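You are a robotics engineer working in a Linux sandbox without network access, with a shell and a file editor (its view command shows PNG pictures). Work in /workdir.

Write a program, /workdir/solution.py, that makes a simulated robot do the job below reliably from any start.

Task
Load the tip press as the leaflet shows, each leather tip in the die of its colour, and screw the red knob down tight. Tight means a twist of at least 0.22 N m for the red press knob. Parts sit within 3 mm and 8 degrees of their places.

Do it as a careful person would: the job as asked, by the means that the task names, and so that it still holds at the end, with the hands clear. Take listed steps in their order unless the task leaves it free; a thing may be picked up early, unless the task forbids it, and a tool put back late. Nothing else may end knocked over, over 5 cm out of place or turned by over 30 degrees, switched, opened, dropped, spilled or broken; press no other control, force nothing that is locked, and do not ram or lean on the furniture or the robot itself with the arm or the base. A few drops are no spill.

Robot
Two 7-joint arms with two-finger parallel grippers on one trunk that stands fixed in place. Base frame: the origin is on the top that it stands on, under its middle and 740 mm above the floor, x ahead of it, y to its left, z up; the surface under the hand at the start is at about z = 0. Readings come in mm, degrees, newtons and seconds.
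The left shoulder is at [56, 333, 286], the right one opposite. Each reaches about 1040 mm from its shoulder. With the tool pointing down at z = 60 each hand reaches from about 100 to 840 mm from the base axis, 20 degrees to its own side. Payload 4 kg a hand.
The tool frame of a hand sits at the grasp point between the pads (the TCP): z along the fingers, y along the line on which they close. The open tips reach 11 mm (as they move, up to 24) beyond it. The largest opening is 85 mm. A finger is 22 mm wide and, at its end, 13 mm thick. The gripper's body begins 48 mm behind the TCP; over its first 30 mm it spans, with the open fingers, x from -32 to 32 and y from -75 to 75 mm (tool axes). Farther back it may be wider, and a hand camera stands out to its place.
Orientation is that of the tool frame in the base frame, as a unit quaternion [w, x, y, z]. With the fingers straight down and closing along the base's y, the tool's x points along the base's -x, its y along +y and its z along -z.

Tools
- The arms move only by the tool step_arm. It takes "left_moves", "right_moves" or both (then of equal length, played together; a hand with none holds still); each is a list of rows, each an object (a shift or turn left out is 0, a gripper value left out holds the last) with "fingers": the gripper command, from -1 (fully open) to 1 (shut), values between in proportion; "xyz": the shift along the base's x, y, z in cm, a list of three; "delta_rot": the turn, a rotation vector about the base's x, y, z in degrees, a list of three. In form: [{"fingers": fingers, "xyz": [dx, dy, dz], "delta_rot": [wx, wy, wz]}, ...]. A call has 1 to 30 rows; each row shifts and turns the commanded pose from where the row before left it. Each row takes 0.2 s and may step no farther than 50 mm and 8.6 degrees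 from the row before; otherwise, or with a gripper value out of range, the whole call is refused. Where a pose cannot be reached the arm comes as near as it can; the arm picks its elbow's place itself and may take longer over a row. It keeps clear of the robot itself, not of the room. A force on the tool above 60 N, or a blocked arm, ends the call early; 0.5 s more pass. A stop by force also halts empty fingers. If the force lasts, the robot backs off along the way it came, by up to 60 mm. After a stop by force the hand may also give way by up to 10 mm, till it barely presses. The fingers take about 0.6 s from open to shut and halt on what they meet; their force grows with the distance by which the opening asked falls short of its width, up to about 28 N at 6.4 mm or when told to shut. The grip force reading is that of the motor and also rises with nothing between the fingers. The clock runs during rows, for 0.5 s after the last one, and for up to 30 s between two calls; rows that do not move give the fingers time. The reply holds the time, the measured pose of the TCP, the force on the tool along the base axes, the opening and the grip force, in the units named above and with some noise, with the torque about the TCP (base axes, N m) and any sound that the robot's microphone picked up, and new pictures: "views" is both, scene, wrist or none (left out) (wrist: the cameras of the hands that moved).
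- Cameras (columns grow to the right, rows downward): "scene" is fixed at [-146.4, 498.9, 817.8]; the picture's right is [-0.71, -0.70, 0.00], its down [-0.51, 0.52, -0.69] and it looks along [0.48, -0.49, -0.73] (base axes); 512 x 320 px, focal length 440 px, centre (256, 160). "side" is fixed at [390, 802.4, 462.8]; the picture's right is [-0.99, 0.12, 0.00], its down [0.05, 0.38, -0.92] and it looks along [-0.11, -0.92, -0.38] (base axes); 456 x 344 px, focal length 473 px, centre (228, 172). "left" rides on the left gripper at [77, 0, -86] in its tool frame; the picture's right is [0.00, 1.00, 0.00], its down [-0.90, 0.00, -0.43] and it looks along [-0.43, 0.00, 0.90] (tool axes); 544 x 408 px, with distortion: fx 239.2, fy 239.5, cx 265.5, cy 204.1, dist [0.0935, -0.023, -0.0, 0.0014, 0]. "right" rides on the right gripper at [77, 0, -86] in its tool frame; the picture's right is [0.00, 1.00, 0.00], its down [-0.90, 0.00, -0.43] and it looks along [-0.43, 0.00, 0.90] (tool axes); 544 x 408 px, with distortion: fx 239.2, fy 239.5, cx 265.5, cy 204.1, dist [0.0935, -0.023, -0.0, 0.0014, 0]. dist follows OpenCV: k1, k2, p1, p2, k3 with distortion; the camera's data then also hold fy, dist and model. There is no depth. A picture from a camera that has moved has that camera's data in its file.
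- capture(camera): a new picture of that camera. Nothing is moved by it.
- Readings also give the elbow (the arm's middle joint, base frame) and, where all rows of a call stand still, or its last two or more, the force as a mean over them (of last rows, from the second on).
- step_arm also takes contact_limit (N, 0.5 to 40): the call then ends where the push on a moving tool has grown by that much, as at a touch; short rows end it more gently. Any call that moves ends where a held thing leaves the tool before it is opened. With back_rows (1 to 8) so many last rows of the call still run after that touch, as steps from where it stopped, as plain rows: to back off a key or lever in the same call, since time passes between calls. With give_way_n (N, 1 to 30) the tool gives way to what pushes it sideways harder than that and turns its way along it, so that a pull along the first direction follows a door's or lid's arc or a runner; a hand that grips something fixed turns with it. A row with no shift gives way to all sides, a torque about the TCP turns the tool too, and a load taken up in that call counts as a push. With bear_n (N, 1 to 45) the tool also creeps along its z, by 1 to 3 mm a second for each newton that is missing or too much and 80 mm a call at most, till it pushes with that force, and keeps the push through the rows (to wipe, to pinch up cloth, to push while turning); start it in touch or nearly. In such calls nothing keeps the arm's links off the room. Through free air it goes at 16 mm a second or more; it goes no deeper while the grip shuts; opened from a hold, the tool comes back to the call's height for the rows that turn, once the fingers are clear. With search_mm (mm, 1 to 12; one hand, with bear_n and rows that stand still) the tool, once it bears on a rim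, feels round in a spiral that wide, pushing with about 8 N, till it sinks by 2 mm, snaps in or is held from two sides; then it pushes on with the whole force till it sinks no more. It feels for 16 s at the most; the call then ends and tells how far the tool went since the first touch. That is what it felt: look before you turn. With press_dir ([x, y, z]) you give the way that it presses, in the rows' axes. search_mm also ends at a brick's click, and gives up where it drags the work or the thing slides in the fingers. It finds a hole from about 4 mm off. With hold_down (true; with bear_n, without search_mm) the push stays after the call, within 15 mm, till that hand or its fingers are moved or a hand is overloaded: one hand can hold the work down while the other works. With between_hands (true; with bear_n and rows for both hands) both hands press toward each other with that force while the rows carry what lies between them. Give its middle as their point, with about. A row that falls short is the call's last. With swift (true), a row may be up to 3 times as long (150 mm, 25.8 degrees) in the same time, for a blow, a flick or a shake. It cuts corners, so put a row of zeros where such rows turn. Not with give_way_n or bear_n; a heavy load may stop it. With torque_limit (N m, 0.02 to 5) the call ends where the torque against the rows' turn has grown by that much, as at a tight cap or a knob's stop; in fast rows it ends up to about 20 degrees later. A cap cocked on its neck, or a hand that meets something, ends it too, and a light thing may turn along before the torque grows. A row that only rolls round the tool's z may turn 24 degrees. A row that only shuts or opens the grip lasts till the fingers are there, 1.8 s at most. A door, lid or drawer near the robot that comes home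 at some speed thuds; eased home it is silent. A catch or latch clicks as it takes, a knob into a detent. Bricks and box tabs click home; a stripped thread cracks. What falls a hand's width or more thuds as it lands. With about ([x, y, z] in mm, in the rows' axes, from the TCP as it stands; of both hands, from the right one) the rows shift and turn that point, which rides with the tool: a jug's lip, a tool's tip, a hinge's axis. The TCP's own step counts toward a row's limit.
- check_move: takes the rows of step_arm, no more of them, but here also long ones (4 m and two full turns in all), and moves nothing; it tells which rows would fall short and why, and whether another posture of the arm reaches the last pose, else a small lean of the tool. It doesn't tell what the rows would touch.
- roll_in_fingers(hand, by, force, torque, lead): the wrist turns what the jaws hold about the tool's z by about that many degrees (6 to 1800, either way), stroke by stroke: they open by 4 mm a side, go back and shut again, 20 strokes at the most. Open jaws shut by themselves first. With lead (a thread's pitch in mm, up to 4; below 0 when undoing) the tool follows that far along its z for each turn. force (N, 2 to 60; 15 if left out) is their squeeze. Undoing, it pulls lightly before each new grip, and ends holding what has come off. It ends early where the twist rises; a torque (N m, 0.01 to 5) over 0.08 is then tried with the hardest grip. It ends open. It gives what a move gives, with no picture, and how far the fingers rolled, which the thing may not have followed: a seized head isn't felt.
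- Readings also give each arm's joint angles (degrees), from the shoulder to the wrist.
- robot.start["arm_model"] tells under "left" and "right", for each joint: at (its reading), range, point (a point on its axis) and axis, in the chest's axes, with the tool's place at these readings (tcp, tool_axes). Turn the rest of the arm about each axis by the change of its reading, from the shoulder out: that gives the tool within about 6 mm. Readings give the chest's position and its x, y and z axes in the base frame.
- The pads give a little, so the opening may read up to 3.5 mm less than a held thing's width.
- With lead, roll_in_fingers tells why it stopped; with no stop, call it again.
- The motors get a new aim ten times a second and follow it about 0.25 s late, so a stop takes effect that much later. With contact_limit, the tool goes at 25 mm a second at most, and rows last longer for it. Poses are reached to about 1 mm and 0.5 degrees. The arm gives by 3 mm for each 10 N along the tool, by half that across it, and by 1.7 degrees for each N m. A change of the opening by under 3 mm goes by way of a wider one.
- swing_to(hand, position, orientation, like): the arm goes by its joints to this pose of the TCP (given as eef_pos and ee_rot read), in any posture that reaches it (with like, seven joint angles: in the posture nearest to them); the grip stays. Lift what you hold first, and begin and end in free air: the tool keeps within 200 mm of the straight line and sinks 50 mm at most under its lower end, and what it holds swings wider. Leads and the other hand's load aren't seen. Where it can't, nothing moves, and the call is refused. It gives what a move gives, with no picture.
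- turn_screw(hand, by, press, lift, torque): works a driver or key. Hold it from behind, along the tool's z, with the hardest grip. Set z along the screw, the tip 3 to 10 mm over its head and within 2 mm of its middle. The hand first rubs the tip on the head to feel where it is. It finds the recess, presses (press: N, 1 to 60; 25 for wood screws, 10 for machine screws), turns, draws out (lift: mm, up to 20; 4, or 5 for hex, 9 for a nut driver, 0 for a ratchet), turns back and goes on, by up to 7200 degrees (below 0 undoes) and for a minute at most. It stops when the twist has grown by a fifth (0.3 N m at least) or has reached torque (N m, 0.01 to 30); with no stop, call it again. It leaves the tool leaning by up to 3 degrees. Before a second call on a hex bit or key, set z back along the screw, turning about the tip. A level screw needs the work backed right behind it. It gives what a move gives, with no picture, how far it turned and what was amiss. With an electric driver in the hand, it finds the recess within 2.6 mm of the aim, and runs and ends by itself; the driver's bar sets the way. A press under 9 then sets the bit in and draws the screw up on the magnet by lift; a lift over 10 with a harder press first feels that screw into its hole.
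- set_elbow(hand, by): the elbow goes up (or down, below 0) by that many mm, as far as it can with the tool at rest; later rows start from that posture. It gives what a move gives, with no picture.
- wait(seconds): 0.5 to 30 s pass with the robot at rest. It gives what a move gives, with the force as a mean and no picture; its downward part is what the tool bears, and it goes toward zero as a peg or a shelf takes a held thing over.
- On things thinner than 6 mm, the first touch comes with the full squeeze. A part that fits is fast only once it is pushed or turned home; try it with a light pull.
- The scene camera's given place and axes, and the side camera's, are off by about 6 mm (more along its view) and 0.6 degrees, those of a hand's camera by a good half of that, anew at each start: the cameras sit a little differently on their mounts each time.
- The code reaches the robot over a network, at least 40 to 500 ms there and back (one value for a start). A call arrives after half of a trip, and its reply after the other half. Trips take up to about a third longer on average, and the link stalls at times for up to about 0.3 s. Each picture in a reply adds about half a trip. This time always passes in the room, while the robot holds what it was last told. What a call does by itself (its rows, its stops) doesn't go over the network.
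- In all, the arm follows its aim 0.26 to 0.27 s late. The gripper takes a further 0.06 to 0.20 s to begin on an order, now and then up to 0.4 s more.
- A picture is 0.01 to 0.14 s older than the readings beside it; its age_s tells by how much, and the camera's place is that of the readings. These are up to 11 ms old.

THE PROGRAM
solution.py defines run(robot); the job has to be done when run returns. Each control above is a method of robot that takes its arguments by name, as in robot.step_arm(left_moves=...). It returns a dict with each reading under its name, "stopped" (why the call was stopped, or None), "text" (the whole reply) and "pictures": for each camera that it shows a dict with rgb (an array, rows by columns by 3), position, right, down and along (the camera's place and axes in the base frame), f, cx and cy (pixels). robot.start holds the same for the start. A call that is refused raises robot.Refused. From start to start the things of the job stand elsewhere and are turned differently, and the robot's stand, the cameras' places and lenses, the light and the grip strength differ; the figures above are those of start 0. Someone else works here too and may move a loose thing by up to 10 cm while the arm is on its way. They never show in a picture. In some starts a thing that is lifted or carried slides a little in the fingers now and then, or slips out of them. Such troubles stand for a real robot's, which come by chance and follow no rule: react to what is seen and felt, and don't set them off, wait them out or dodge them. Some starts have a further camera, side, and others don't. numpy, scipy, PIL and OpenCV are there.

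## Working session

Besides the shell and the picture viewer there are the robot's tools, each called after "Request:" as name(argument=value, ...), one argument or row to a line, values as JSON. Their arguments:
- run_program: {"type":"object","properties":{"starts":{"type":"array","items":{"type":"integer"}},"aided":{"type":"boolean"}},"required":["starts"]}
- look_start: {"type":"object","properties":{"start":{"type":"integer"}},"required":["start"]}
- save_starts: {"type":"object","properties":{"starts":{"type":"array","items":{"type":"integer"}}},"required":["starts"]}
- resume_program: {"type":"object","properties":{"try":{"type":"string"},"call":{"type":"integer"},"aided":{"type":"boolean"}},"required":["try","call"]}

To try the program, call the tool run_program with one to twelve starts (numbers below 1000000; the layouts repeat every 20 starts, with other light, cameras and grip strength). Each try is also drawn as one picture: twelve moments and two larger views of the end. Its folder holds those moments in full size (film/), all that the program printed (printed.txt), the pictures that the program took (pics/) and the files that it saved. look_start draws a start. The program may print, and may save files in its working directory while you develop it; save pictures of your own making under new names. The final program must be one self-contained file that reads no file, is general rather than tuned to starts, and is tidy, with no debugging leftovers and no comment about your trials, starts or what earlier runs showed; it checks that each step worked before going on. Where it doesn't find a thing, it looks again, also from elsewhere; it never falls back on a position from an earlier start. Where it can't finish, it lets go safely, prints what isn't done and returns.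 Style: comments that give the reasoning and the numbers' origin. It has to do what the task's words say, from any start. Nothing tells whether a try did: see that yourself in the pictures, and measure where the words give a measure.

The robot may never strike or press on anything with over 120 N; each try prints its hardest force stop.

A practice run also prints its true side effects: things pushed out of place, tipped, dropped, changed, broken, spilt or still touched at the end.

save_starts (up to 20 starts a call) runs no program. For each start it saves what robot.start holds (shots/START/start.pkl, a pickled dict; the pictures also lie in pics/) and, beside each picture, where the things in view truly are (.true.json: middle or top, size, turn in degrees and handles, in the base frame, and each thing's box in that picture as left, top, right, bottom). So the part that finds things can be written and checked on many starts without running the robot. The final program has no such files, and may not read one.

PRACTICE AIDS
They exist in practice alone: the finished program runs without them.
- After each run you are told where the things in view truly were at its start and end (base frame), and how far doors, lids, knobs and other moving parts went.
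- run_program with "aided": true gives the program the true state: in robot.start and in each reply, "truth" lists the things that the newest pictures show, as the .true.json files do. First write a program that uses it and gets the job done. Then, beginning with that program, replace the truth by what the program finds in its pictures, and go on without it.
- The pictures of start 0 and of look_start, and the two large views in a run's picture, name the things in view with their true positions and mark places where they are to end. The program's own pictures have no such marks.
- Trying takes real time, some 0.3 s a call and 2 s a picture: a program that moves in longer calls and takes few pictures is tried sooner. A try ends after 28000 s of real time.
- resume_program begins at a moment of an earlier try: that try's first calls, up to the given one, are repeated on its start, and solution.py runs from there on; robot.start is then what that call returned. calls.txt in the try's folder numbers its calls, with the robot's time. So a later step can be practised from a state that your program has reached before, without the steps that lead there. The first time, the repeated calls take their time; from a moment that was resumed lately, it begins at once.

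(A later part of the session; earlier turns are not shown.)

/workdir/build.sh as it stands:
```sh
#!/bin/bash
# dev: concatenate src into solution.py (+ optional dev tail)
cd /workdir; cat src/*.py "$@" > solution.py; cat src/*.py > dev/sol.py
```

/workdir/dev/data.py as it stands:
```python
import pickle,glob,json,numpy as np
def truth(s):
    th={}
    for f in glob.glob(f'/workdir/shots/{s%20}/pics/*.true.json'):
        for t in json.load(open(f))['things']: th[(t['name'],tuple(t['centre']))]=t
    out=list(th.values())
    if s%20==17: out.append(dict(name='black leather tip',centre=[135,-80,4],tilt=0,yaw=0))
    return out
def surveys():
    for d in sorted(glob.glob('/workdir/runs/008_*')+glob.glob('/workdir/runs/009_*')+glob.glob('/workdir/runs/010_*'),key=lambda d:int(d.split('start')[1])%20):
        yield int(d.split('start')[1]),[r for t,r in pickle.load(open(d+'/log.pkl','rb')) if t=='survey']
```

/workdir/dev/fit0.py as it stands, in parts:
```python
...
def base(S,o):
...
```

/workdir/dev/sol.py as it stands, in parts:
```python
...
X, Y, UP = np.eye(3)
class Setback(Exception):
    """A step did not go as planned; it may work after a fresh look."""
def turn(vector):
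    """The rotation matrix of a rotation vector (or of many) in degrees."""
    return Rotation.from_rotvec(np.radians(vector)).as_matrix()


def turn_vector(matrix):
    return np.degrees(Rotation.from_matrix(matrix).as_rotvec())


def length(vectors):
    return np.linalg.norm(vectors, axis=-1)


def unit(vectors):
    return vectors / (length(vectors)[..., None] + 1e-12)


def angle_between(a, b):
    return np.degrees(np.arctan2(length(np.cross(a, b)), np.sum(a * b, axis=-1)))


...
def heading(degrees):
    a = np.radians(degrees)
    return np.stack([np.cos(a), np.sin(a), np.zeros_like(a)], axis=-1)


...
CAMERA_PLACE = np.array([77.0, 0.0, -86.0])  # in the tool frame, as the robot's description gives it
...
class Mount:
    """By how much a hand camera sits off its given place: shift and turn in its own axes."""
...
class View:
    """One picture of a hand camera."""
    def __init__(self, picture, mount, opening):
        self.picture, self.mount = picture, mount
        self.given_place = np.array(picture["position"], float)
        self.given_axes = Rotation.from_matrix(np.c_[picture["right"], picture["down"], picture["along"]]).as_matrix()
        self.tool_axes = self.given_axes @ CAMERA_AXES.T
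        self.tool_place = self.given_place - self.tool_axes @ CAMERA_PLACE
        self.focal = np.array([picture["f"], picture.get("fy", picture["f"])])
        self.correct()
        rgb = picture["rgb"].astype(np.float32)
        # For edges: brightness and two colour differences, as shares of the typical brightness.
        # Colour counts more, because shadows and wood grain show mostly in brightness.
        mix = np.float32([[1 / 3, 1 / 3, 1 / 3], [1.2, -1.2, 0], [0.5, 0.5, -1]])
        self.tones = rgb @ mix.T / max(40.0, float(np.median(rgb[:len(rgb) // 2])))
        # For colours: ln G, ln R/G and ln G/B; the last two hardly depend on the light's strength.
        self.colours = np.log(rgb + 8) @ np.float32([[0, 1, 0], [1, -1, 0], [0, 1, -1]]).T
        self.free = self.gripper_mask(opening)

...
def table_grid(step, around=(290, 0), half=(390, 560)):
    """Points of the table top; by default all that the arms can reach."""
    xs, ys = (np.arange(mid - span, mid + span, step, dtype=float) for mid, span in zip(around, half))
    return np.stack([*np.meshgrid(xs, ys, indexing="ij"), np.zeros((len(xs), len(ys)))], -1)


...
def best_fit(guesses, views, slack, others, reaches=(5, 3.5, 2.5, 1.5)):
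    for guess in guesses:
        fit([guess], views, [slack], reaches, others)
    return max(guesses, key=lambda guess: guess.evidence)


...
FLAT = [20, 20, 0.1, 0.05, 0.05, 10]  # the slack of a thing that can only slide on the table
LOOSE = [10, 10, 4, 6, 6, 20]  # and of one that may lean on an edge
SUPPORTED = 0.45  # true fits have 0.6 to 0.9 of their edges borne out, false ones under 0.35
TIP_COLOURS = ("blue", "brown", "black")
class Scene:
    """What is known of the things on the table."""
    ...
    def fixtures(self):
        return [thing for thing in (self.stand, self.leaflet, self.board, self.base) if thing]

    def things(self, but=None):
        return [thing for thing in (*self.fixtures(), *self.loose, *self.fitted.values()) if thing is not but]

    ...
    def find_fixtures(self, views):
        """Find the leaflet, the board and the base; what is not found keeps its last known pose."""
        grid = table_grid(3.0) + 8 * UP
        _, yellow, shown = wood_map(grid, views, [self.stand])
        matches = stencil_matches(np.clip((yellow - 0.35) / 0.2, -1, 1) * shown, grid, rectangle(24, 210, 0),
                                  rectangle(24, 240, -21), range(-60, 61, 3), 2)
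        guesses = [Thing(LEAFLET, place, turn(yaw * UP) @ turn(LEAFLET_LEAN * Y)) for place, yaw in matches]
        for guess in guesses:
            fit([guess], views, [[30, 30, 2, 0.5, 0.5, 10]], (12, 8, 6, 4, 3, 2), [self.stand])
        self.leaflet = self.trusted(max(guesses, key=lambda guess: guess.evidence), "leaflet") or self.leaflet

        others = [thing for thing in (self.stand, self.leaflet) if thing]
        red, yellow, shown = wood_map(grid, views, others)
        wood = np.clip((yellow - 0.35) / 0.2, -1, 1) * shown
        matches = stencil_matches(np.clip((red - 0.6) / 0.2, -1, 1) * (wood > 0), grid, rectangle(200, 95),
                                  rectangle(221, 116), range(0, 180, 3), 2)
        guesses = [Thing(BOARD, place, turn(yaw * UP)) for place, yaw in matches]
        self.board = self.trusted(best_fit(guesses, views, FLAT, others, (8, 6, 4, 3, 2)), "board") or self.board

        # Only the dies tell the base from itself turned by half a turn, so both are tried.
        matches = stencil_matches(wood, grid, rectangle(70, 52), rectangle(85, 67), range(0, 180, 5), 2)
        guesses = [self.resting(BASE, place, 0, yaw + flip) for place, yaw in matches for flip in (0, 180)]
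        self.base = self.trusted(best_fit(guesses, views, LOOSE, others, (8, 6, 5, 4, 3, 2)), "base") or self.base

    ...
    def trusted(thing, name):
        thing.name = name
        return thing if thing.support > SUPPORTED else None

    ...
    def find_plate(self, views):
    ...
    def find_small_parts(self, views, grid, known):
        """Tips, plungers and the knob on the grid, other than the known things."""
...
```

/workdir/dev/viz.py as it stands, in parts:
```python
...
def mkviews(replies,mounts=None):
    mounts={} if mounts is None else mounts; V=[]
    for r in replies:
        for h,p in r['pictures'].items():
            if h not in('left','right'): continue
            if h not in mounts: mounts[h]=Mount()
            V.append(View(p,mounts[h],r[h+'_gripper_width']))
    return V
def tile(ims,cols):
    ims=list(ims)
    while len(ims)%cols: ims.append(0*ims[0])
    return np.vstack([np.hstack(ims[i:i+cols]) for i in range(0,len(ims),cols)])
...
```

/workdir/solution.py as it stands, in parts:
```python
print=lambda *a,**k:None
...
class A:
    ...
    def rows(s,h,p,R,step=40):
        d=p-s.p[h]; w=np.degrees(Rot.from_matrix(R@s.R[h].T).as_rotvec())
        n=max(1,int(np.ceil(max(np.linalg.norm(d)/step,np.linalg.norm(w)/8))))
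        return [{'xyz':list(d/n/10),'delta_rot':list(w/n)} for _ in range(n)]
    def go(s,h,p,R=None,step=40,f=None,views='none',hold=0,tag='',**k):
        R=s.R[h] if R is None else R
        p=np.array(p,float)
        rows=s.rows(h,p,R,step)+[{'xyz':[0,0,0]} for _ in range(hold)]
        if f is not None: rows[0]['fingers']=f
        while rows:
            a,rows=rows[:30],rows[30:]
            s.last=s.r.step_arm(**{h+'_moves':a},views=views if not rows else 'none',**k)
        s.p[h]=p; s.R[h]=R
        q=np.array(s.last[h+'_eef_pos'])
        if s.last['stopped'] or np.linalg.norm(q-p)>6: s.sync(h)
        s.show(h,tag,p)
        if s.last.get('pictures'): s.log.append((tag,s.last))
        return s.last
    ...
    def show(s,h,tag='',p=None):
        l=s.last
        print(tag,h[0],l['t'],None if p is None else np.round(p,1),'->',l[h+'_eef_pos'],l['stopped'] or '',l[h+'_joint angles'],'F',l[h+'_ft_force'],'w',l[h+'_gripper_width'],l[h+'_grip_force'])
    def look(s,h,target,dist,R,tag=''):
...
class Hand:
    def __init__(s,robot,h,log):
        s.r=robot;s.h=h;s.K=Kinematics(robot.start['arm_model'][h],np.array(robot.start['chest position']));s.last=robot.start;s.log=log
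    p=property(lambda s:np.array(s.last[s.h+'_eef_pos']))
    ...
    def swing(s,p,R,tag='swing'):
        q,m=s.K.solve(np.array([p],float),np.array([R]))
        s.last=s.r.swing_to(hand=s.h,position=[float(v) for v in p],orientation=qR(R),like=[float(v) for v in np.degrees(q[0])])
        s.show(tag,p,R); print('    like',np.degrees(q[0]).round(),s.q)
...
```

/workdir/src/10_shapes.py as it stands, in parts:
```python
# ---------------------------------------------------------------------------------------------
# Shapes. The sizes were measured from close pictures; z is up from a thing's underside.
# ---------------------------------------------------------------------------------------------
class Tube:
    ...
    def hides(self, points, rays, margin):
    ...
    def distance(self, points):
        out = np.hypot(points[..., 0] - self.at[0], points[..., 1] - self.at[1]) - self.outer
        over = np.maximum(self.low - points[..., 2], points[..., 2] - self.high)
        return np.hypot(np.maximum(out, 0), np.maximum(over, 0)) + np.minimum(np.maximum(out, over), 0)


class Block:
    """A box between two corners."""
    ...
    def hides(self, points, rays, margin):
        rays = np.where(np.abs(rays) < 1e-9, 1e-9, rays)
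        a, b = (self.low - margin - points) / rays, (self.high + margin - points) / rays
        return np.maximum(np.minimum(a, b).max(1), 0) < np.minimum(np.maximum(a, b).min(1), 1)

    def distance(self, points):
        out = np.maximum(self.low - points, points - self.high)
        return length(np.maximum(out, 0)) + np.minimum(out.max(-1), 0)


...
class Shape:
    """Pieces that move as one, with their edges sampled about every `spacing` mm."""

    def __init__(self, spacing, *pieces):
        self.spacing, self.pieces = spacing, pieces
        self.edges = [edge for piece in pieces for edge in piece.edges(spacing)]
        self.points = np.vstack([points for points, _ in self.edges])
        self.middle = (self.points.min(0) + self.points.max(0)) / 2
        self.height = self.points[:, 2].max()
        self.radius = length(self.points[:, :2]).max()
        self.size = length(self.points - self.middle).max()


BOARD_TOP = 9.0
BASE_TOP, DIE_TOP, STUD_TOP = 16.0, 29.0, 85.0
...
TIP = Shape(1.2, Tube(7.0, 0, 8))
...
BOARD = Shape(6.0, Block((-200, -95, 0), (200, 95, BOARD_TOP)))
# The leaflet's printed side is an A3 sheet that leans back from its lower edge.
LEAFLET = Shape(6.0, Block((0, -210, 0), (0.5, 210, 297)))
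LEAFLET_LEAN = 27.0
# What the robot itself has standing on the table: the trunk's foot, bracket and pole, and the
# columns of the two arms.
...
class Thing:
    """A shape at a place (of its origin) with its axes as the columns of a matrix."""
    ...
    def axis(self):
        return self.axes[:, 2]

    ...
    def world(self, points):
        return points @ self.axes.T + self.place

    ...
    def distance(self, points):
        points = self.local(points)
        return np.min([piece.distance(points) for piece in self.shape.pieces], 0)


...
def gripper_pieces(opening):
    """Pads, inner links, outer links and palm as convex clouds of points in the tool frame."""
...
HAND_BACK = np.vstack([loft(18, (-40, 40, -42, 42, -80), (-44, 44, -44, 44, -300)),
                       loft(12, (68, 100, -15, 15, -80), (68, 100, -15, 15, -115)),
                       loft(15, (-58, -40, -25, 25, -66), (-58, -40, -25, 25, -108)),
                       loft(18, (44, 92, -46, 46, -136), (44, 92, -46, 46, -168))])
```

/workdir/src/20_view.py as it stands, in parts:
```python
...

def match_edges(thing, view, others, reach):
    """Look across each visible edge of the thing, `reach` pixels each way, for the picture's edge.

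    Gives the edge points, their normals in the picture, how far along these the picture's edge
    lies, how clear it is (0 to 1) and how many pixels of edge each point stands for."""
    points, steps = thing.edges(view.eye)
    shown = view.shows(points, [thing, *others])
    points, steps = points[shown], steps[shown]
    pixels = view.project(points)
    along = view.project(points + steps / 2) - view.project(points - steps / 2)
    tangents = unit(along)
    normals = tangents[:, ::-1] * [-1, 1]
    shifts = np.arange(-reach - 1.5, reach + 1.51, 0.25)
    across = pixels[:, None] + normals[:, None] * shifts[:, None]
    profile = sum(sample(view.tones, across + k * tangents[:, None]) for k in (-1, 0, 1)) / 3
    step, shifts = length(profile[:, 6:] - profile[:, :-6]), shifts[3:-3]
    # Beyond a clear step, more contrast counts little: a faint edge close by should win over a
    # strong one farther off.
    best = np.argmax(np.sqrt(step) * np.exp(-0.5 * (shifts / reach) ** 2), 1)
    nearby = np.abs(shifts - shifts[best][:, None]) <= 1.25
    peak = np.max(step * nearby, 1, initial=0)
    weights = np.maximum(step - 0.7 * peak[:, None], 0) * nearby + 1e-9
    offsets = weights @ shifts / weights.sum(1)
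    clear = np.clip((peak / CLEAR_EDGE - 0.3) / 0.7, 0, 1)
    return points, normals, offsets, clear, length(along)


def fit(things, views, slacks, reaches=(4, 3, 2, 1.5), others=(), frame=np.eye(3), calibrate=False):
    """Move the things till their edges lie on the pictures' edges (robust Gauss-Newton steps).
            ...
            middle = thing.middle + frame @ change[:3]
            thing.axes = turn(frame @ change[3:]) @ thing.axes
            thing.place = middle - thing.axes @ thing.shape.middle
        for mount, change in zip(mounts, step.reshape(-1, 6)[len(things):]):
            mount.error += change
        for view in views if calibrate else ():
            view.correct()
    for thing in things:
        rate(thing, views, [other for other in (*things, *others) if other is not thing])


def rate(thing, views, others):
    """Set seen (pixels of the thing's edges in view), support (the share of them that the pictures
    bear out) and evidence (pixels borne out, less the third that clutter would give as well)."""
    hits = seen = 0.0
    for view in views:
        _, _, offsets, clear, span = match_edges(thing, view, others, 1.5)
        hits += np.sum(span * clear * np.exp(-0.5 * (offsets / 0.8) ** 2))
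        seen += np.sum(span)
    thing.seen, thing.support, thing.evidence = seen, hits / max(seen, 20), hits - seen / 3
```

```bash
cd /workdir; python3 - <<'E'
s=open('src/10_shapes.py').read()
s=s.replace('''    """Pieces that move as one, with their edges sampled about every `spacing` mm."""

    def __init__(self, spacing, *pieces):
        self.spacing, self.pieces = spacing, pieces
''','''    """Pieces that move as one, with their edges sampled about every `spacing` mm.

    The bulk takes up room as well, but its edges are not looked for."""

    def __init__(self, spacing, *pieces, bulk=()):
        self.spacing, self.pieces, self.solids = spacing, pieces, (*pieces, *bulk)
''')
s=s.replace("np.min([piece.distance(points) for piece in self.shape.pieces], 0)","np.min([piece.distance(points) for piece in self.shape.solids], 0)")
s=s.replace('''# The leaflet's printed side is an A3 sheet that leans back from its lower edge.
LEAFLET = Shape(6.0, Block((0, -210, 0), (0.5, 210, 297)))
LEAFLET_LEAN = 27.0
''','''# The leaflet is an A3 sheet that leans back on a prop; its lower edge is just off the table.
LEAFLET = Shape(6.0, Block((0, -210, 0), (0.5, 210, 297)), bulk=[Block((0, -210, -5), (170, 210, 297))])
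LEAFLET_LEAN, LEAFLET_FOOT = 30.0, 4.0
''')
open('src/10_shapes.py','w').write(s)
s=open('src/20_view.py').read()
s=s.replace("        rate(thing, views, [other for other in (*things, *others) if other is not thing])","        rate(thing, views, [other for other in (*things, *others) if other is not thing], reaches[-1])")
s=s.replace("def rate(thing, views, others):","def rate(thing, views, others, reach=1.5):")
s=s.replace("match_edges(thing, view, others, 1.5)\n        hits += np.sum(span * clear * np.exp(-0.5 * (offsets / 0.8) ** 2))","match_edges(thing, view, others, reach)\n        hits += np.sum(span * clear * np.exp(-2 * (offsets / reach) ** 2))")
open('src/20_view.py','w').write(s)
s=open('src/30_find.py').read()
s=s.replace("guesses = [Thing(LEAFLET, place, turn","guesses = [Thing(LEAFLET, place + LEAFLET_FOOT * UP, turn")
s=s.replace('''        for guess in guesses:
            fit([guess], views, [[30, 30, 2, 0.5, 0.5, 10]], (12, 8, 6, 4, 3, 2), [self.stand])
        self.leaflet = self.trusted(max(guesses, key=lambda guess: guess.evidence), "leaflet") or self.leaflet
''','''        self.leaflet = self.trusted(best_fit(guesses, views, FLAT, [self.stand], WIDE), "leaflet") or self.leaflet
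''')
s=s.replace("FLAT, others, (8, 6, 4, 3, 2))","FLAT, others, WIDE)").replace("LOOSE, others, (8, 6, 5, 4, 3, 2))","LOOSE, others, WIDE)")
s=s.replace("SUPPORTED = 0.45","WIDE = (10, 8, 6, 5, 4, 4)  # pixels to search while the cameras' mounts may still be unknown\nSUPPORTED = 0.45")
open('src/30_find.py','w').write(s)
E
cat src/*.py > dev/sol.py; cd dev; cat > t4.py <<'E'
from viz import *
from data import *
import time,sys,sol
np.set_printoptions(precision=1,suppress=True,linewidth=200)
only=[int(a) for a in sys.argv[1:]]
for s,R in surveys():
    if only and s%20 not in only: continue
    M={};V=mkviews(R,M); S=Scene(); T=truth(s); t0=time.time()
    S.find_fixtures(V); t1=time.time()
    o=f'{s%20}: '+' '.join(f'{t.support:.2f}' for t in S.fixtures()[1:])
    g=[x for x in T if 'base' in x['name']][0]; S.base.place+=g['centre']-S.base.middle
    fit([S.base],V,[[.01,.01,.01,3,3,3]],(6,4,3,2,2,1.5),[S.stand,S.leaflet],calibrate=True)
    fit([S.board,S.leaflet],V,[FLAT,FLAT],(5,4,3,2),[S.base])
    t2=time.time()
    p=S.find_plate(V); P=[p] if p else []
    P+=S.find_small_parts(V,table_grid(2.0),S.things()+P); t3=time.time()
    used=set()
    for g in T:
        if any(k in g['name'] for k in('base','board','leaflet')): continue
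        c=[p for p in P if length(p.middle-g['centre'])<12]
        if not c: o+=f"\n   MISSING {g['name']} {g['centre']} {g.get('tilt')}"; continue
        p=c[0]; used.add(id(p)); e=length(p.middle-g['centre']); tl=angle_between(p.axis,UP); dt=abs(tl-g.get('tilt',0))
        if p.shape is TIP: dt=min(dt,abs(180-dt))
        ok=all(w in g['name'] for w in p.name.split()) and e<4 and dt<15
        o+=f' {p.name[:3]}{p.support:.2f}' if ok else f"\n   WRONG {g['name']} {g['centre']} {g.get('tilt')} as {p.name} e{e:.1f} tilt{tl:.0f} s{p.support:.2f} ev{p.evidence:.0f}\n"
    for p in P:
        if id(p) not in used: o+=f'\n   FALSE {p.name} {p.middle} tilt{angle_between(p.axis,UP):.0f} s{p.support:.2f} ev{p.evidence:.0f}'
    print(o,f't {t1-t0:.1f} {t3-t2:.1f}',flush=True)
E
(python3 t4.py 0 1 2 3 4 5 6 7 8 9 > /tmp/a.txt 2>&1 &  python3 t4.py 10 11 12 13 14 15 16 17 18 19 > /tmp/b.txt 2>&1; wait); cat /tmp/a.txt /tmp/b.txt
```

```text
0: 0.88 0.70 0.78 blu0.87 plu0.66 bro0.78 plu0.65
   MISSING black leather tip [222.0, -3.0, 13.0] 0 plu0.73 pla0.72
   WRONG red press knob [245.0, -203.0, 20.0] 0 as knob e4.1 tilt4 s0.63 ev295

   FALSE plunger [233.   91.6  23.1] tilt171 s0.52 ev123
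   FALSE plunger [234.3 119.1  24.2] tilt172 s0.54 ev132 t 4.0 19.5
1: 0.71 0.51 0.60 blu0.82 plu0.74 bro0.84 plu0.56 bla0.79 plu0.61
   WRONG pressure plate [421.0, -306.0, 10.0] 0 as plate e4.6 tilt3 s0.69 ev274
 kno0.64
   FALSE brown tip [107.5 300.7   7.1] tilt103 s0.49 ev17
   FALSE plunger [232.7  56.9  24. ] tilt174 s0.57 ev150
   FALSE plunger [232.5  85.4  20.3] tilt173 s0.53 ev128
   FALSE plunger [  -1.6 -315.8    8.8] tilt89 s0.63 ev39 t 4.2 20.3
2: 0.92 0.74 0.77 blu0.82
   MISSING brass plunger [473.0, -159.0, 9.0] 82
   WRONG brown leather tip [256.0, 174.0, 4.0] 0 as brown tip e4.1 tilt1 s0.82 ev129
 plu0.60 bla0.76
   WRONG brass plunger [320.0, 163.0, 14.0] 0 as plunger e4.0 tilt10 s0.51 ev63
 pla0.70 kno0.68
   FALSE plunger [237.4 107.5  17. ] tilt81 s0.48 ev79
   FALSE brown tip [106.5 303.3   6.4] tilt101 s0.47 ev14
   FALSE plunger [ 607.1 -420.8    9.4] tilt75 s0.60 ev28
   FALSE plunger [ 567.2 -390.1    7.9] tilt74 s0.53 ev25
   FALSE plunger [234.9  78.4  21.7] tilt172 s0.53 ev125
   FALSE plunger [   0.1 -324.1    8.7] tilt89 s0.74 ev45
   FALSE plunger [ 588.1 -406.2    8.5] tilt76 s0.64 ev37 t 4.8 18.8
3: 0.86 0.79 0.76 blu0.82 plu0.70 bro0.68 plu0.75 bla0.84 plu0.68 pla0.77 kno0.63
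   FALSE plunger [182.  160.8  16.2] tilt80 s0.51 ev74
   FALSE brown tip [106.7 302.3   6.4] tilt102 s0.50 ev17
   FALSE plunger [   1.2 -322.2    8.8] tilt88 s0.73 ev31
   FALSE plunger [ 621.3 -287.4    9.6] tilt90 s0.47 ev13 t 4.1 15.2
4: 0.81 0.81 0.79 blu0.83 plu0.80 bro0.81 plu0.72 bla0.81 plu0.65
   MISSING pressure plate [330.0, -232.0, 19.0] 0
   WRONG red press knob [154.0, -108.0, 11.0] 0 as knob e4.3 tilt16 s0.67 ev221

   FALSE plunger [233.2 112.1  13.9] tilt83 s0.50 ev95
   FALSE black tip [ 551.9 -390.1    3. ] tilt0 s0.47 ev7
   FALSE plunger [233.2  58.4  27.4] tilt171 s0.55 ev143
   FALSE brown tip [105.9 301.9   7.2] tilt104 s0.50 ev18 t 4.7 19.7
5: 0.77 0.76 0.72 blu0.85
   WRONG brass plunger [213.0, 2.0, 23.0] 0 as plunger e4.1 tilt1 s0.66 ev126

   WRONG brass plunger [54.0, -89.0, 14.0] 0 as plunger e6.0 tilt1 s0.51 ev67
 bla0.70
   MISSING brass plunger [209.0, -112.0, 23.0] 0
   MISSING pressure plate [81.0, -224.0, 10.0] 0
   WRONG red press knob [75.0, 99.0, 11.0] 0 as knob e4.4 tilt5 s0.54 ev140

   FALSE plunger [ 622.2 -447.3    8. ] tilt83 s0.50 ev9
   FALSE black tip [ 554.6 -252.6    6.4] tilt91 s0.49 ev14
   FALSE plunger [653.5 512.4  10.2] tilt82 s0.80 ev10
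   FALSE plunger [ 595.4 -240.5   14. ] tilt2 s0.45 ev17
   FALSE brown tip [111.1 303.5   6.5] tilt83 s0.49 ev18
   FALSE plunger [  94.8 -372.3   12.5] tilt92 s0.46 ev28
   FALSE plunger [152.5  16.   19.7] tilt94 s0.46 ev68
   FALSE brown tip [ 642.7 -253.3    5.7] tilt90 s0.59 ev9
   FALSE plunger [ 675.6 -244.9    8.9] tilt87 s0.47 ev11 t 4.0 17.4
6: 0.81 0.78 0.73 blu0.87 plu0.57 bro0.83
   WRONG brass plunger [105.0, 249.0, 9.0] 82 as plunger e11.5 tilt167 s0.48 ev70
 bla0.77 plu0.78 pla0.66
   WRONG red press knob [234.0, 156.0, 20.0] 0 as knob e5.0 tilt17 s0.54 ev193

   FALSE plunger [185.8 213.9  22.8] tilt89 s0.48 ev63
   FALSE brown tip [107.3 303.    6.3] tilt99 s0.47 ev14
   FALSE plunger [  -4.2 -318.     8.9] tilt89 s0.79 ev43
   FALSE plunger [183.5 158.   22.5] tilt173 s0.64 ev130
   FALSE plunger [183.7 184.2  24.1] tilt174 s0.63 ev122 t 4.0 19.0
7: 0.83 0.76 0.82 blu0.84 plu0.68 bro0.86 plu0.63 bla0.76 plu0.70
   WRONG pressure plate [279.0, -101.0, 19.0] 0 as plate e5.4 tilt1 s0.48 ev301

   MISSING red press knob [129.0, -130.0, 11.0] 0
   FALSE plunger [  90.9 -376.1    5.3] tilt89 s0.50 ev27
   FALSE plunger [106.8 302.4   8. ] tilt80 s0.46 ev25
   FALSE plunger [654.  505.3  10.5] tilt82 s0.76 ev9
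   FALSE plunger [ 292.1 -135.7    7.8] tilt81 s0.55 ev24
   FALSE plunger [136.9 262.3  20.7] tilt82 s0.50 ev45 t 3.2 13.2
8: 0.91 0.83 0.83 blu0.84 plu0.70 bro0.75 plu0.62
   MISSING black leather tip [259.0, 80.0, 13.0] 0 plu0.64 pla0.81
   WRONG red press knob [183.0, -312.0, 11.0] 0 as knob e4.3 tilt19 s0.68 ev165

   FALSE plunger [   2.3 -319.9    8.9] tilt89 s0.65 ev41
   FALSE plunger [ -15.4 -329.2    8.9] tilt85 s0.88 ev25
   FALSE plunger [183.2  87.4  21.2] tilt173 s0.64 ev164
   FALSE brown tip [108.1 307.3   6.5] tilt100 s0.58 ev25
   FALSE plunger [183.3  59.6  22.8] tilt171 s0.65 ev189 t 3.4 19.9
9: 0.86 0.81 0.76 blu0.91 plu0.71 bro0.75 plu0.69 bla0.69 plu0.72
   MISSING pressure plate [320.0, -191.0, 19.0] 0 kno0.69
   FALSE brown tip [ 323.3 -237.2   19.5] tilt92 s0.53 ev39
   FALSE plunger [231.6 103.9  22.2] tilt170 s0.55 ev140
   FALSE plunger [231.2  81.8  22.1] tilt170 s0.57 ev156
   FALSE plunger [   5.2 -318.1    8.8] tilt89 s0.74 ev47 t 4.9 19.1
10: 0.94 0.64 0.73
   MISSING blue leather tip [273.0, 95.0, 13.0] 0 plu0.54 bro0.78 plu0.68 bla0.87
   WRONG brass plunger [200.0, 82.0, 9.0] 82 as plunger e10.2 tilt81 s0.50 ev92
 pla0.76
   MISSING red press knob [426.0, -177.0, 14.0] 30
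   FALSE plunger [   5.  -316.5    8.5] tilt89 s0.66 ev43
   FALSE plunger [233.2 117.9  25. ] tilt105 s0.46 ev74
   FALSE plunger [232.6  88.   19.7] tilt172 s0.57 ev149
   FALSE brown tip [107.  301.9   7.5] tilt104 s0.48 ev16
   FALSE plunger [670.3 247.8   7.7] tilt86 s0.52 ev16
   FALSE plunger [ 291.5 -126.5   36.3] tilt176 s0.52 ev70 t 3.5 18.3
11: 0.90 0.68 0.80 blu0.84 plu0.76 bro0.78 plu0.65 bla0.85 plu0.60
   MISSING pressure plate [271.0, -130.0, 19.0] 0 kno0.59
   FALSE brown tip [ 280.4 -171.6   11. ] tilt82 s0.46 ev28
   FALSE brown tip [ 227.8 -126.5   14.5] tilt85 s0.50 ev37
   FALSE plunger [234.  216.8  16.6] tilt76 s0.52 ev103
   FALSE plunger [232.6 159.2  22.9] tilt169 s0.56 ev147
   FALSE plunger [232.3 186.5  19.6] tilt173 s0.54 ev129 t 4.5 22.8
12: 0.77 0.61 0.57 blu0.87 plu0.83 bro0.79 plu0.80 bla0.87 plu0.77 pla0.79 kno0.64
   FALSE plunger [244.4 101.   23.2] tilt175 s0.53 ev123
   FALSE plunger [244.7 126.2  24.8] tilt175 s0.52 ev119
   FALSE plunger [   6.4 -305.7    8.8] tilt89 s0.78 ev41 t 4.8 19.4
13: 0.85 0.73 0.75 blu0.89 plu0.70 bro0.89 plu0.64 bla0.85
   WRONG brass plunger [263.0, -71.0, 23.0] 0 as plunger e5.4 tilt173 s0.54 ev127
 pla0.78
   WRONG red press knob [115.0, -186.0, 11.0] 0 as knob e4.1 tilt17 s0.58 ev159

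   FALSE plunger [  -3.6 -324.1    8.5] tilt88 s0.72 ev35
   FALSE plunger [  12.1 -306.6    8.7] tilt89 s0.63 ev42
   FALSE plunger [238.9 103.5  22.1] tilt172 s0.56 ev145
   FALSE plunger [237.5 124.6  21.7] tilt173 s0.56 ev139
   FALSE plunger [668.4 268.4   9.1] tilt88 s0.58 ev26 t 5.0 17.9
14: 0.94 0.81 0.83 blu0.87 plu0.74 bro0.78 plu0.60 bla0.80 plu0.58
   MISSING pressure plate [325.0, -213.0, 19.0] 0 kno0.64
   FALSE plunger [  96.7 -369.7   13.1] tilt9 s0.49 ev11
   FALSE plunger [674.2 432.7   8. ] tilt87 s0.54 ev19
   FALSE plunger [643.3 430.7   9.6] tilt88 s0.76 ev14
   FALSE plunger [195.2  57.   19.7] tilt173 s0.49 ev92
   FALSE plunger [ 364.6 -196.9   15.3] tilt72 s0.47 ev75
   FALSE plunger [196.  142.7  16.9] tilt82 s0.52 ev72 t 4.6 21.2
15: 0.88 0.68 0.67 blu0.77 plu0.59 bro0.76 plu0.65 bla0.74 plu0.63 pla0.76 kno0.66
   FALSE plunger [  -5.4 -317.2    8.4] tilt89 s0.74 ev46
   FALSE black tip [233.5  22.3  13.4] tilt97 s0.51 ev44
   FALSE plunger [   9.2 -301.2    8.8] tilt88 s0.58 ev34
   FALSE plunger [232.7  57.5  27.6] tilt172 s0.56 ev143
   FALSE plunger [231.8  85.9  19.9] tilt174 s0.49 ev103 t 4.9 20.1
16: 0.82 0.58 0.72
   MISSING blue leather tip [229.0, -81.0, 13.0] 0 plu0.74
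   WRONG brown leather tip [320.0, 363.0, 4.0] 0 as brown tip e2.1 tilt81 s0.67 ev60
 plu0.68
   MISSING black leather tip [314.0, -37.0, 13.0] 0 plu0.77 pla0.70 kno0.68
   FALSE plunger [675.3 428.2   8.4] tilt87 s0.62 ev20
   FALSE plunger [655.  419.3   9.2] tilt86 s0.56 ev19
   FALSE plunger [626.  411.4  13.6] tilt176 s0.62 ev13
   FALSE brown tip [107.1 297.7   7.8] tilt103 s0.50 ev19
   FALSE plunger [245.5 210.1  17.9] tilt80 s0.49 ev87
   FALSE plunger [242.6 180.5  20.6] tilt176 s0.53 ev127
   FALSE brown tip [ 140.5 -145.5    7.5] tilt89 s0.50 ev24 t 3.7 15.4
17: 0.68 0.60 0.69 blu0.74 plu0.57 bro0.82 plu0.57 plu0.75 pla0.73
   WRONG red press knob [228.0, -247.0, 11.0] 0 as knob e6.3 tilt25 s0.47 ev121
 bla0.82
   FALSE plunger [232.1 107.4  21.2] tilt172 s0.58 ev159
   FALSE plunger [232.5 137.   24. ] tilt170 s0.56 ev143 t 3.5 19.2
18: 0.94 0.85 0.87 blu0.81 plu0.71 bro0.75 plu0.68 bla0.85 plu0.65 pla0.69 kno0.68
   FALSE brown tip [ 609.3 -530.9    6.1] tilt90 s0.87 ev14
   FALSE plunger [ 593.3 -511.6   11.8] tilt176 s0.60 ev13
   FALSE plunger [ 577.7 -503.7    9.2] tilt88 s0.54 ev21
   FALSE plunger [ 544.6 -468.5   12.7] tilt176 s0.67 ev15
   FALSE plunger [233.5 175.4  18.9] tilt91 s0.45 ev69
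   FALSE plunger [232.1 207.5  23.2] tilt172 s0.55 ev145
   FALSE plunger [231.6 238.5  20.2] tilt173 s0.50 ev112 t 4.8 18.9
19: 0.97 0.85 0.88 blu0.83 plu0.61 bro0.80 plu0.57 bla0.80
   WRONG brass plunger [186.0, 215.0, 9.0] 82 as plunger e8.9 tilt82 s0.62 ev127
 pla0.66 kno0.71
   FALSE plunger [183.4  76.5  19.8] tilt168 s0.49 ev90
   FALSE plunger [  -6.8 -319.4    8.9] tilt89 s0.79 ev40
   FALSE plunger [184.2 164.7  14.2] tilt91 s0.54 ev79
   FALSE brown tip [ 323.8 -238.7    7.5] tilt89 s0.70 ev20
   FALSE plunger [ 602.9 -195.3    9.2] tilt88 s0.53 ev18
   FALSE plunger [ 672.4 -181.8   12.1] tilt81 s0.54 ev34 t 5.0 17.6
```

```bash
cd /workdir; df -h . | tail -1
cat > src/40_arm.py <<'E'
# ---------------------------------------------------------------------------------------------
# The arms
# ---------------------------------------------------------------------------------------------

def tool_axes(yaw, lean=0.0):
    """Fingers down, leant about the line on which they close, and turned about the vertical.

    The camera is on the side opposite heading(yaw); a lean above 0 takes the wrist away from it."""
    return turn(np.multiply.outer(yaw, UP)) @ turn(np.multiply.outer(lean, Y)) @ np.diag([-1.0, 1.0, -1.0])


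def between(start, end, step):
    """Poses (places, axes) along the straight way between two poses, the start left out."""
    shift, twist = end[0] - start[0], turn_vector(end[1] @ start[1].T)
    n = int(max(length(shift) / step, length(twist) / 8)) + 1  # a row may turn by 8.6 degrees
    shares = np.arange(1, n + 1)[:, None] / n
    return start[0] + shares * shift, turn(shares * twist) @ start[1]


class Kinematics:
    """The robot's model of one arm, for many postures (rows of joint angles) at once."""

    def __init__(self, model, chest):
        self.at, self.range = np.array(model["at"]), np.array(model["range"])
        self.axes, self.points = unit(np.array(model["axis"])), np.array(model["point"]) + chest
        self.tcp = np.array(model["tcp"]) + chest
        self.tool = Rotation.from_matrix(np.transpose(model["tool_axes"])).as_matrix()

    def forward(self, joints):
        """The tool's places and axes, and a point on and the direction of each joint's axis."""
        spin, shift = np.tile(np.eye(3), (len(joints), 1, 1)), np.zeros((len(joints), 3))
        points, axes = np.empty((2, len(joints), 7, 3))
        for j in range(7):
            points[:, j], axes[:, j] = spin @ self.points[j] + shift, spin @ self.axes[j]
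            spin = spin @ turn(np.outer(joints[:, j] - self.at[j], self.axes[j]))
            shift = points[:, j] - spin @ self.points[j]
        return spin @ self.tcp + shift, spin @ self.tool, points, axes

    def solve(self, places, axes, seed=None):
        """Postures for the poses, near the seed or else with the elbow up, and how many degrees
        each stays clear of the joints' limits and of a straight wrist (negative: out of reach)."""
        joints = np.tile([0.0, 30, 0, 95, 0, 55, 0] if seed is None else seed, (len(places), 1))
        if seed is None:
            wrist = places - 310 * axes[:, :, 2] - self.points[1]
            joints[:, 0] = np.degrees(np.arctan2(wrist[:, 1], wrist[:, 0])) * self.axes[0, 2]
            left = self.forward(joints)[1].swapaxes(1, 2) @ axes
            roll = np.arctan2(left[:, 1, 0] - left[:, 0, 1], left[:, 0, 0] + left[:, 1, 1])
            joints[:, 6] = np.degrees(roll) * (self.axes[6] @ self.tool[:, 2])
        for step in range(14):
            now, now_axes, points, joint_axes = self.forward(joints)
            # 5 mm off counts as much as a degree off.
            error = np.c_[(places - now) / 5, turn_vector(axes @ now_axes.swapaxes(1, 2))]
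            slopes = np.concatenate([np.radians(np.cross(joint_axes, now[:, None] - points)) / 5, joint_axes], 2)
            pull = joints * [0, 0, -0.5, 0, -0.1, 0, 0] * (seed is None and step < 10)
            rest = error - np.einsum("nj,njk->nk", pull, slopes)
            damped = slopes.swapaxes(1, 2) @ slopes + 1e-3 * np.eye(6)
            change = pull + (slopes @ np.linalg.solve(damped, rest[..., None]))[..., 0]
            joints = joints + change / np.maximum(1, np.abs(change).max(1, keepdims=True) / 30)
        if seed is None:
            joints[:, 6] = (joints[:, 6] + 180) % 360 - 180
        # The last joint gets 10 degrees in reserve: at its limit the robot swings the elbow out.
        room = np.minimum(joints - self.range[:, 0], self.range[:, 1] - joints) - [0, 0, 0, 0, 0, 0, 10]
        return joints, np.where(length(error) < 0.3, np.minimum(room.min(1), joints[:, 5] - 8), -99)


class Arm:
    """One arm with its gripper and camera. Both arms share the robot's latest readings."""

    def __init__(self, robot, side, readings):
        self.robot, self.side, self.readings = robot, side, readings
        self.sign = 1 if side == "left" else -1
        self.kinematics = Kinematics(robot.start["arm_model"][side], np.array(robot.start["chest position"]))
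        self.mount = Mount()
        # The TCP reading is about 1 mm off the place that the camera's data imply. All things are
        # measured by the camera, so the mean difference is added to the reading.
        self.differences = []
        self.held = None  # the part in the fingers, as a Thing in the tool frame

    def read(self, name):
        return np.array(self.readings[f"{self.side}_{name}"], float)

    @property
    def place(self):
        return self.read("eef_pos") + (np.mean(self.differences[-4:], 0) if self.differences else 0)

    @property
    def axes(self):
        return Rotation.from_quat(np.roll(self.read("ee_rot"), -1)).as_matrix()

    @property
    def opening(self):
        return float(self.read("gripper_width"))

    def call(self, control, **arguments):
        """Use one of the robot's controls; gives why it was stopped, or None."""
        try:
            reply = getattr(self.robot, control)(**arguments)
        except self.robot.Refused as refusal:
            raise Setback(f"the robot refused {control}: {refusal}") from None
        self.readings.update(reply)
        return reply["stopped"]

    def rows(self, rows, **options):
        return self.call("step_arm", **{f"{self.side}_moves": rows}, **options)

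    def follow(self, places, axes, **options):
        """Go through the poses, from the measured one, and come to rest; gives why it stopped early."""
        shifts = np.diff(np.vstack([self.place, places]), axis=0) / 10
        twists = turn_vector(axes @ np.concatenate([[self.axes], axes[:-1]]).swapaxes(1, 2))
        rows = [{"xyz": shift.tolist(), "delta_rot": twist.tolist()} for shift, twist in zip(shifts, twists)]
        rows += [{"xyz": [0, 0, 0]}]
        for first in range(0, len(rows), 30):
            stopped = self.rows(rows[first:first + 30], **options)
            if stopped:
                return stopped
        return None

    def line(self, place, axes, step=20.0, **options):
        return self.follow(*between((self.place, self.axes), (place, axes), step), **options)

    def settle(self, place, axes, within=0.5):
        """Work off the last millimetre, which the joints' friction leaves."""
        for _ in range(4):
            if length(place - self.place) < within and length(turn_vector(axes @ self.axes.T)) < 0.5:
                return
            self.line(place, axes)

    def swing(self, place, axes):
        """Go by the joints, so as to arrive with the elbow up."""
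        joints, _ = self.kinematics.solve(place[None], axes[None])
        self.call("swing_to", hand=self.side, position=place.tolist(), like=joints[0].tolist(),
                  orientation=np.roll(Rotation.from_matrix(axes).as_quat(), 1).tolist())

    def grip(self, opening):
        self.rows([{"fingers": float(np.clip(1 - opening / 42.5, -1, 1))}])

    def look(self):
        view = View(self.robot.capture(camera=self.side)["pictures"][self.side], self.mount, self.opening)
        self.differences.append(view.tool_place - self.read("eef_pos"))
        return view

    def holding(self, place=None, axes=None):
        """The held part in the base frame, with the tool as it stands or at the given pose."""
        place, axes = (self.place, self.axes) if place is None else (place, axes)
        return Thing(self.held.shape, place + axes @ self.held.place, axes @ self.held.axes, self.held.name)


E
cat > src/50_plan.py <<'E'
# ---------------------------------------------------------------------------------------------
# Planning: where a hand can go, look, grip and let go
# ---------------------------------------------------------------------------------------------

ROOMY = 30.0  # more clearance than this is not worth computing


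def clearance(things, places, axes, opening, held=None):
    """For each tool pose, the least gap between the hand and the table or any of the things."""
    pieces = [*gripper_pieces(opening), HAND_BACK] + ([held.world(held.shape.points[::3])] if held else [])
    # The pads' size is given; the links and the back of the hand are known only to a few mm.
    doubts = np.repeat([0, 1.5, 3, 0, 1.5, 3, 3, 5, 0][:len(pieces)], [len(piece) for piece in pieces])
    points = np.float32(np.vstack(pieces)) @ np.float32(axes).swapaxes(1, 2) + np.float32(places)[:, None]
    gaps = np.minimum((points[..., 2] - doubts).min(1), ROOMY)
    for thing in things:
        corners = thing.world(thing.shape.bounds)
        near = np.all((points > corners.min(0) - ROOMY) & (points < corners.max(0) + ROOMY), -1)
        pose, point = np.nonzero(near)
        np.minimum.at(gaps, pose, thing.distance(points[near]) - doubts[point] - 3 * (thing.shape is LEAFLET))
    return gaps


class Planner:
    """Rates tool poses against the scene and the arms' reach, and takes a hand from pose to pose."""

    def __init__(self, scene):
        self.scene = scene
        self.failed = []  # (arm, place, axes) that turned out not to work, to be avoided

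    def costs(self, arm, places, axes, opening, least_gap, but=None, way_in=None):
        """How awkward each pose is (inf: impossible). way_in is the shift from each pose to where
        the hand comes from in a straight line; that stretch has to be free as well."""
        joints, room = arm.kinematics.solve(places, axes)
        gaps = np.full(len(places), ROOMY)
        for share in (0,) if way_in is None else (0, 0.2, 0.5, 1):
            ok = np.flatnonzero((room > 0.5) & (gaps >= least_gap))
            if len(ok):
                moved = (places + share * way_in if share else places)[ok]
                gaps[ok] = np.minimum(gaps[ok], clearance(self.scene.things(but), moved, axes[ok], opening))
                if share == 1:
                    further, further_room = arm.kinematics.solve(moved, axes[ok])
                    room[ok] = np.where(np.abs(further - joints[ok]).max(1) < 45, np.minimum(room[ok], further_room), -99)
        cost = (np.abs(joints - arm.read("joint angles")).max(1) / 200 + 2 * np.maximum(0, 1 - room / 8)
                + 3 * np.maximum(0, 1 - (gaps - least_gap) / 8) + np.maximum(0, -arm.sign * places[:, 1] - 100) / 100)
        for other, place, turned in self.failed:
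            alike = (length(places - place) < 40) & (length(turn_vector(axes @ turned.T)) < 35)
            cost += 4 * (alike & (other is arm))
        return np.where((room > 0.5) & (gaps >= least_gap), cost, np.inf)

    def routes(self, arm, place, axes):
        """Ways to a pose, lowest first: straight up, across and straight down.

        The way across is a straight line in the joints' angles, which keeps them within limits
        and goes round the shoulder; on a detour the arm is drawn in or stretched out halfway."""
        start = (arm.place, arm.axes)
        for detour, level in itertools.product((0, 30, -30), (0, 120, 170, 230, 300)):
            ends = [end + max(0, level - end[2]) * UP for end in (start[0], place)]
            first, room_first = arm.kinematics.solve(ends[0][None], start[1][None], arm.read("joint angles"))
            last, room_last = arm.kinematics.solve(ends[1][None], axes[None])
            if room_first < -20 or room_last < 0:
                continue
            shares = np.linspace(0, 1, 200)[:, None]
            bulge = np.sin(np.pi * shares) * detour * [0, -0.6, 0, 1, 0, -0.4, 0]
            places, turns, _, _ = arm.kinematics.forward(first + shares * (last - first) + bulge)
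            places += (1 - shares) * (ends[0] - places[0]) + shares * (ends[1] - places[-1])
            # Keep a pose for about every 20 mm or 7 degrees.
            strides = np.maximum(length(np.diff(places, axis=0)) / 20, length(turn_vector(turns[1:] @ turns[:-1].swapaxes(1, 2))) / 6)
            keep = np.r_[np.diff(np.floor(np.cumsum(strides))) > 0, True]
            legs = [between(start, (ends[0], start[1]), 20), (places[1:][keep], turns[1:][keep]),
                    between((ends[1], turns[-1]), (ends[1], axes), 20), between((ends[1], axes), (place, axes), 20)]
            yield np.vstack([leg[0] for leg in legs]), np.vstack([leg[1] for leg in legs])

    def travel(self, arm, place, axes):
        """Take the hand, and what it holds, to a pose in free air."""
        things = self.scene.things()
        at_ends = clearance(things, np.array([arm.place, place]), np.array([arm.axes, axes]), arm.opening, arm.held)
        for places, turns in self.routes(arm, place, axes):
            # 15 mm all the way, but for the stretch that leads out of or into a narrow place.
            needed = np.minimum.reduce([np.full(len(places), 15.0), at_ends[0] - 1 + length((places - arm.place)[:, :2]) / 4,
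                                        at_ends[1] - 1 + length((places - place)[:, :2]) / 4])
            if np.all(clearance(things, places, turns, arm.opening, arm.held) >= needed):
                stopped = arm.follow(places, turns)
                if not stopped and length(arm.place - place) < 10:
                    return
                problem = stopped or "it fell short"
                break
        else:
            problem = "no way there is free"
        self.failed.append((arm, place, axes))
        raise Setback(f"the {arm.side} hand did not get to {np.round(place)}: {problem}")

    def viewpoint(self, arms, target, distance, leans=(0, -15, 15), earlier=(), but=None):
        """An arm and a pose from which the target shows between the open fingers, about that far
        from the camera and, if possible, from a direction 40 degrees off the earlier views'."""
        yaw, lean, far = (a.ravel() for a in np.meshgrid(np.arange(0.0, 360, 20), leans, [0, 50, 110]))
        axes = tool_axes(yaw, lean)
        rays = axes @ turn(-27 * Y) @ UP
        eyes = target - rays * (distance + far)[:, None]
        places = eyes - axes @ CAMERA_PLACE
        cost = far / 50 + np.abs(lean - leans[0]) / 20
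        for view in earlier:
            cost += 4 * np.maximum(0, 1 - angle_between(rays, target - view.eye) / 40)
            cost += 2 * np.maximum(0, 1 - angle_between(axes[:, :, 1], view.tool_axes[:, 1]) / 60)
        for thing in self.scene.things(but):
            if thing.distance(target) < 150 and thing.distance(target) > 2:
                cost += [5 * thing.hides(target[None], eye, min(8, thing.distance(target) - 1))[0] for eye in eyes]
        costs = np.array([cost + self.costs(arm, places, axes, 85, 18) for arm in arms])
        which, best = np.unravel_index(np.argmin(costs), costs.shape)
        if not np.isfinite(costs[which, best]):
            raise Setback(f"no hand can look at {np.round(target)}")
        return arms[which], places[best], axes[best]


E
python3 - <<'E'
s=open('/workdir/src/10_shapes.py').read()
s=s.replace('''        self.size = length(self.points - self.middle).max()
''','''        self.size = length(self.points - self.middle).max()
        extent = np.vstack([self.points, *(block.corners for block in bulk)])
        self.bounds = Block(extent.min(0), extent.max(0)).corners
''')
open('/workdir/src/10_shapes.py','w').write(s)
E
cat > src/60_job.py <<'E'
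# ---------------------------------------------------------------------------------------------
# The job
# ---------------------------------------------------------------------------------------------

# Tool places (for the left hand; mirrored for the right) and leans that overlook the table from
# above the stud's height and short of the leaflet.
SURVEY = [((357, 250, 230), 0), ((357, 50, 230), 0), ((263, 60, 210), 25), ((263, 230, 210), 25)]


class Job:
    def __init__(self, robot):
        readings = dict(robot.start)
        self.arms = [Arm(robot, side, readings) for side in ("left", "right")]
        self.scene = Scene()
        self.planner = Planner(self.scene)

    # ---- getting about

    @staticmethod
    def rest_pose(arm):
        """Out to its own side and higher than the leaflet, where the other arm never comes."""
        return np.array([300.0, arm.sign * 520, 350]), tool_axes(arm.sign * 40.0)

    def unfold(self):
        """Bring both hands to rest, the outer one first, and their elbows up."""
        arms = sorted(self.arms, key=lambda arm: -arm.sign * arm.place[1])
        for arm in arms:
            arm.line(arm.place + [-40, 0, max(0, 350 - arm.place[2])], arm.axes, 30)
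        for arm in arms:
            arm.line(*self.rest_pose(arm), 40)
            arm.swing(*self.rest_pose(arm))

    def rest(self, arm):
        place, axes = self.rest_pose(arm)
        if length(arm.place - place) > 20:
            self.planner.travel(arm, place, axes)
        if abs(arm.read("joint angles")[2]) > 15:
            arm.swing(place, axes)

    def travel(self, arm, place, axes):
        """Move one hand, with the other out of the way."""
        for other in self.arms:
            if other is not arm:
                self.rest(other)
        self.planner.travel(arm, place, axes)

    # ---- looking

    def look_at(self, target, distance, arms=None, **options):
        arm, place, axes = self.planner.viewpoint(arms or self.arms, target, distance, **options)
        self.travel(arm, place, axes)
        if arm.opening < 80:
            arm.grip(85)
        return arm, arm.look()

    def overview(self, arm):
        views = []
        for place, lean in SURVEY:
            self.travel(arm, np.multiply(place, [1.0, arm.sign, 1.0]), tool_axes(0.0, lean))
            views.append(arm.look())
        return views

    def circle_base(self, arm):
        """Views of the base from all round; turning about two axes shows how the camera is mounted."""
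        views = []
        for lean, distance in ((0, 250), (-20, 230), (20, 250), (-20, 260), (0, 210)):
            target = self.scene.base.world(DIE_TOP * UP)
            views.append(self.look_at(target, distance, [arm], leans=(lean, lean / 2), earlier=views, but=self.scene.base)[1])
        return views


E
cat > dev/log_tail.py <<'E'

# ---- dev only
import pickle, time, traceback
np.set_printoptions(precision=1, suppress=True, linewidth=200)
LOG = []
class Proxy:
    def __init__(s, robot):
        s.r = robot; s.start = robot.start; s.Refused = robot.Refused
        LOG.append(('start', {}, s.pack(robot.start)))
    def pack(s, r):
        r = dict(r)
        if r.get('pictures'):
            r['pictures'] = {k: {**p, 'rgb': cv2.imencode('.png', p['rgb'])[1]} for k, p in r['pictures'].items()}
        return r
    def __getattr__(s, name):
        def call(**k):
            try: r = getattr(s.r, name)(**k)
            except s.Refused as e:
                LOG.append((name, k, {'refused': str(e)})); raise
            LOG.append((name, k, s.pack(r))); return r
        return call
def note(tag, **k): LOG.append(('note', {'tag': tag, **k}, {}))
def logged(fn, robot):
    try: fn(Proxy(robot))
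    except Exception: print(traceback.format_exc()[-1500:])
    finally: pickle.dump(LOG, open('log.pkl', 'wb'))
E
cat > dev/collect_tail.py <<'E'
def collect(robot):
    J = Job(robot); S = J.scene
    truth = {}
    J.unfold()
    views = []
    for arm in J.arms: views += J.overview(arm)
    note('survey')
    S.find_fixtures(views)
    cal = []
    for arm in J.arms[::-1]:
        cal += J.circle_base(arm); print(arm.read('joint angles'))
    note('cal')
    fit([S.base], cal, [LOOSE], (10, 8, 6, 4, 3, 2, 1.5, 1.5), S.things(S.base), calibrate=True)
    print(S.base.middle, round(S.base.support, 2), *[a.mount.error for a in J.arms])
    for n, k, r in LOG:
        for t in r.get('truth') or []:
            if not any(o['name'] == t['name'] and length(np.subtract(o['centre'], t['centre'])) < 5 for o in truth.values()): truth[len(truth)] = t
    for t in truth.values():
        if any(k in t['name'] for k in ('base', 'board', 'leaflet')): continue
        if t.get('tilt', 0) or ('tip' in t['name'] and 'blue' not in t['name']) or 'knob' in t['name']:
            c = np.array(t['centre'], float)
            try:
                arm, v = J.look_at(c, 220)
                J.look_at(c, 175, [arm], leans=(-15, 0), earlier=[v])
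            except Setback as e: print(t['name'], e)
            note('close', truth=t)
    for arm in J.arms: J.rest(arm)
    print('t', J.arms[0].readings['t'], 'max q3', max(abs(r[h + '_joint angles'][2]) for n, k, r in LOG[12:] if 'left_joint angles' in r for h in ('left', 'right')))
def run(robot): logged(collect, robot)
E
./build.sh dev/log_tail.py dev/collect_tail.py; python3 -c "import solution"; which pyflakes flake8 pylint
```

```text
/dev/vda        252G  1.8G   80G   3% /which: no pyflakes in (/usr/local/sbin:/usr/local/bin:/usr/sbin:/usr/bin:/sbin:/bin)
which: no flake8 in (/usr/local/sbin:/usr/local/bin:/usr/sbin:/usr/bin:/sbin:/bin)
which: no pylint in (/usr/local/sbin:/usr/local/bin:/usr/sbin:/usr/bin:/sbin:/bin)
```

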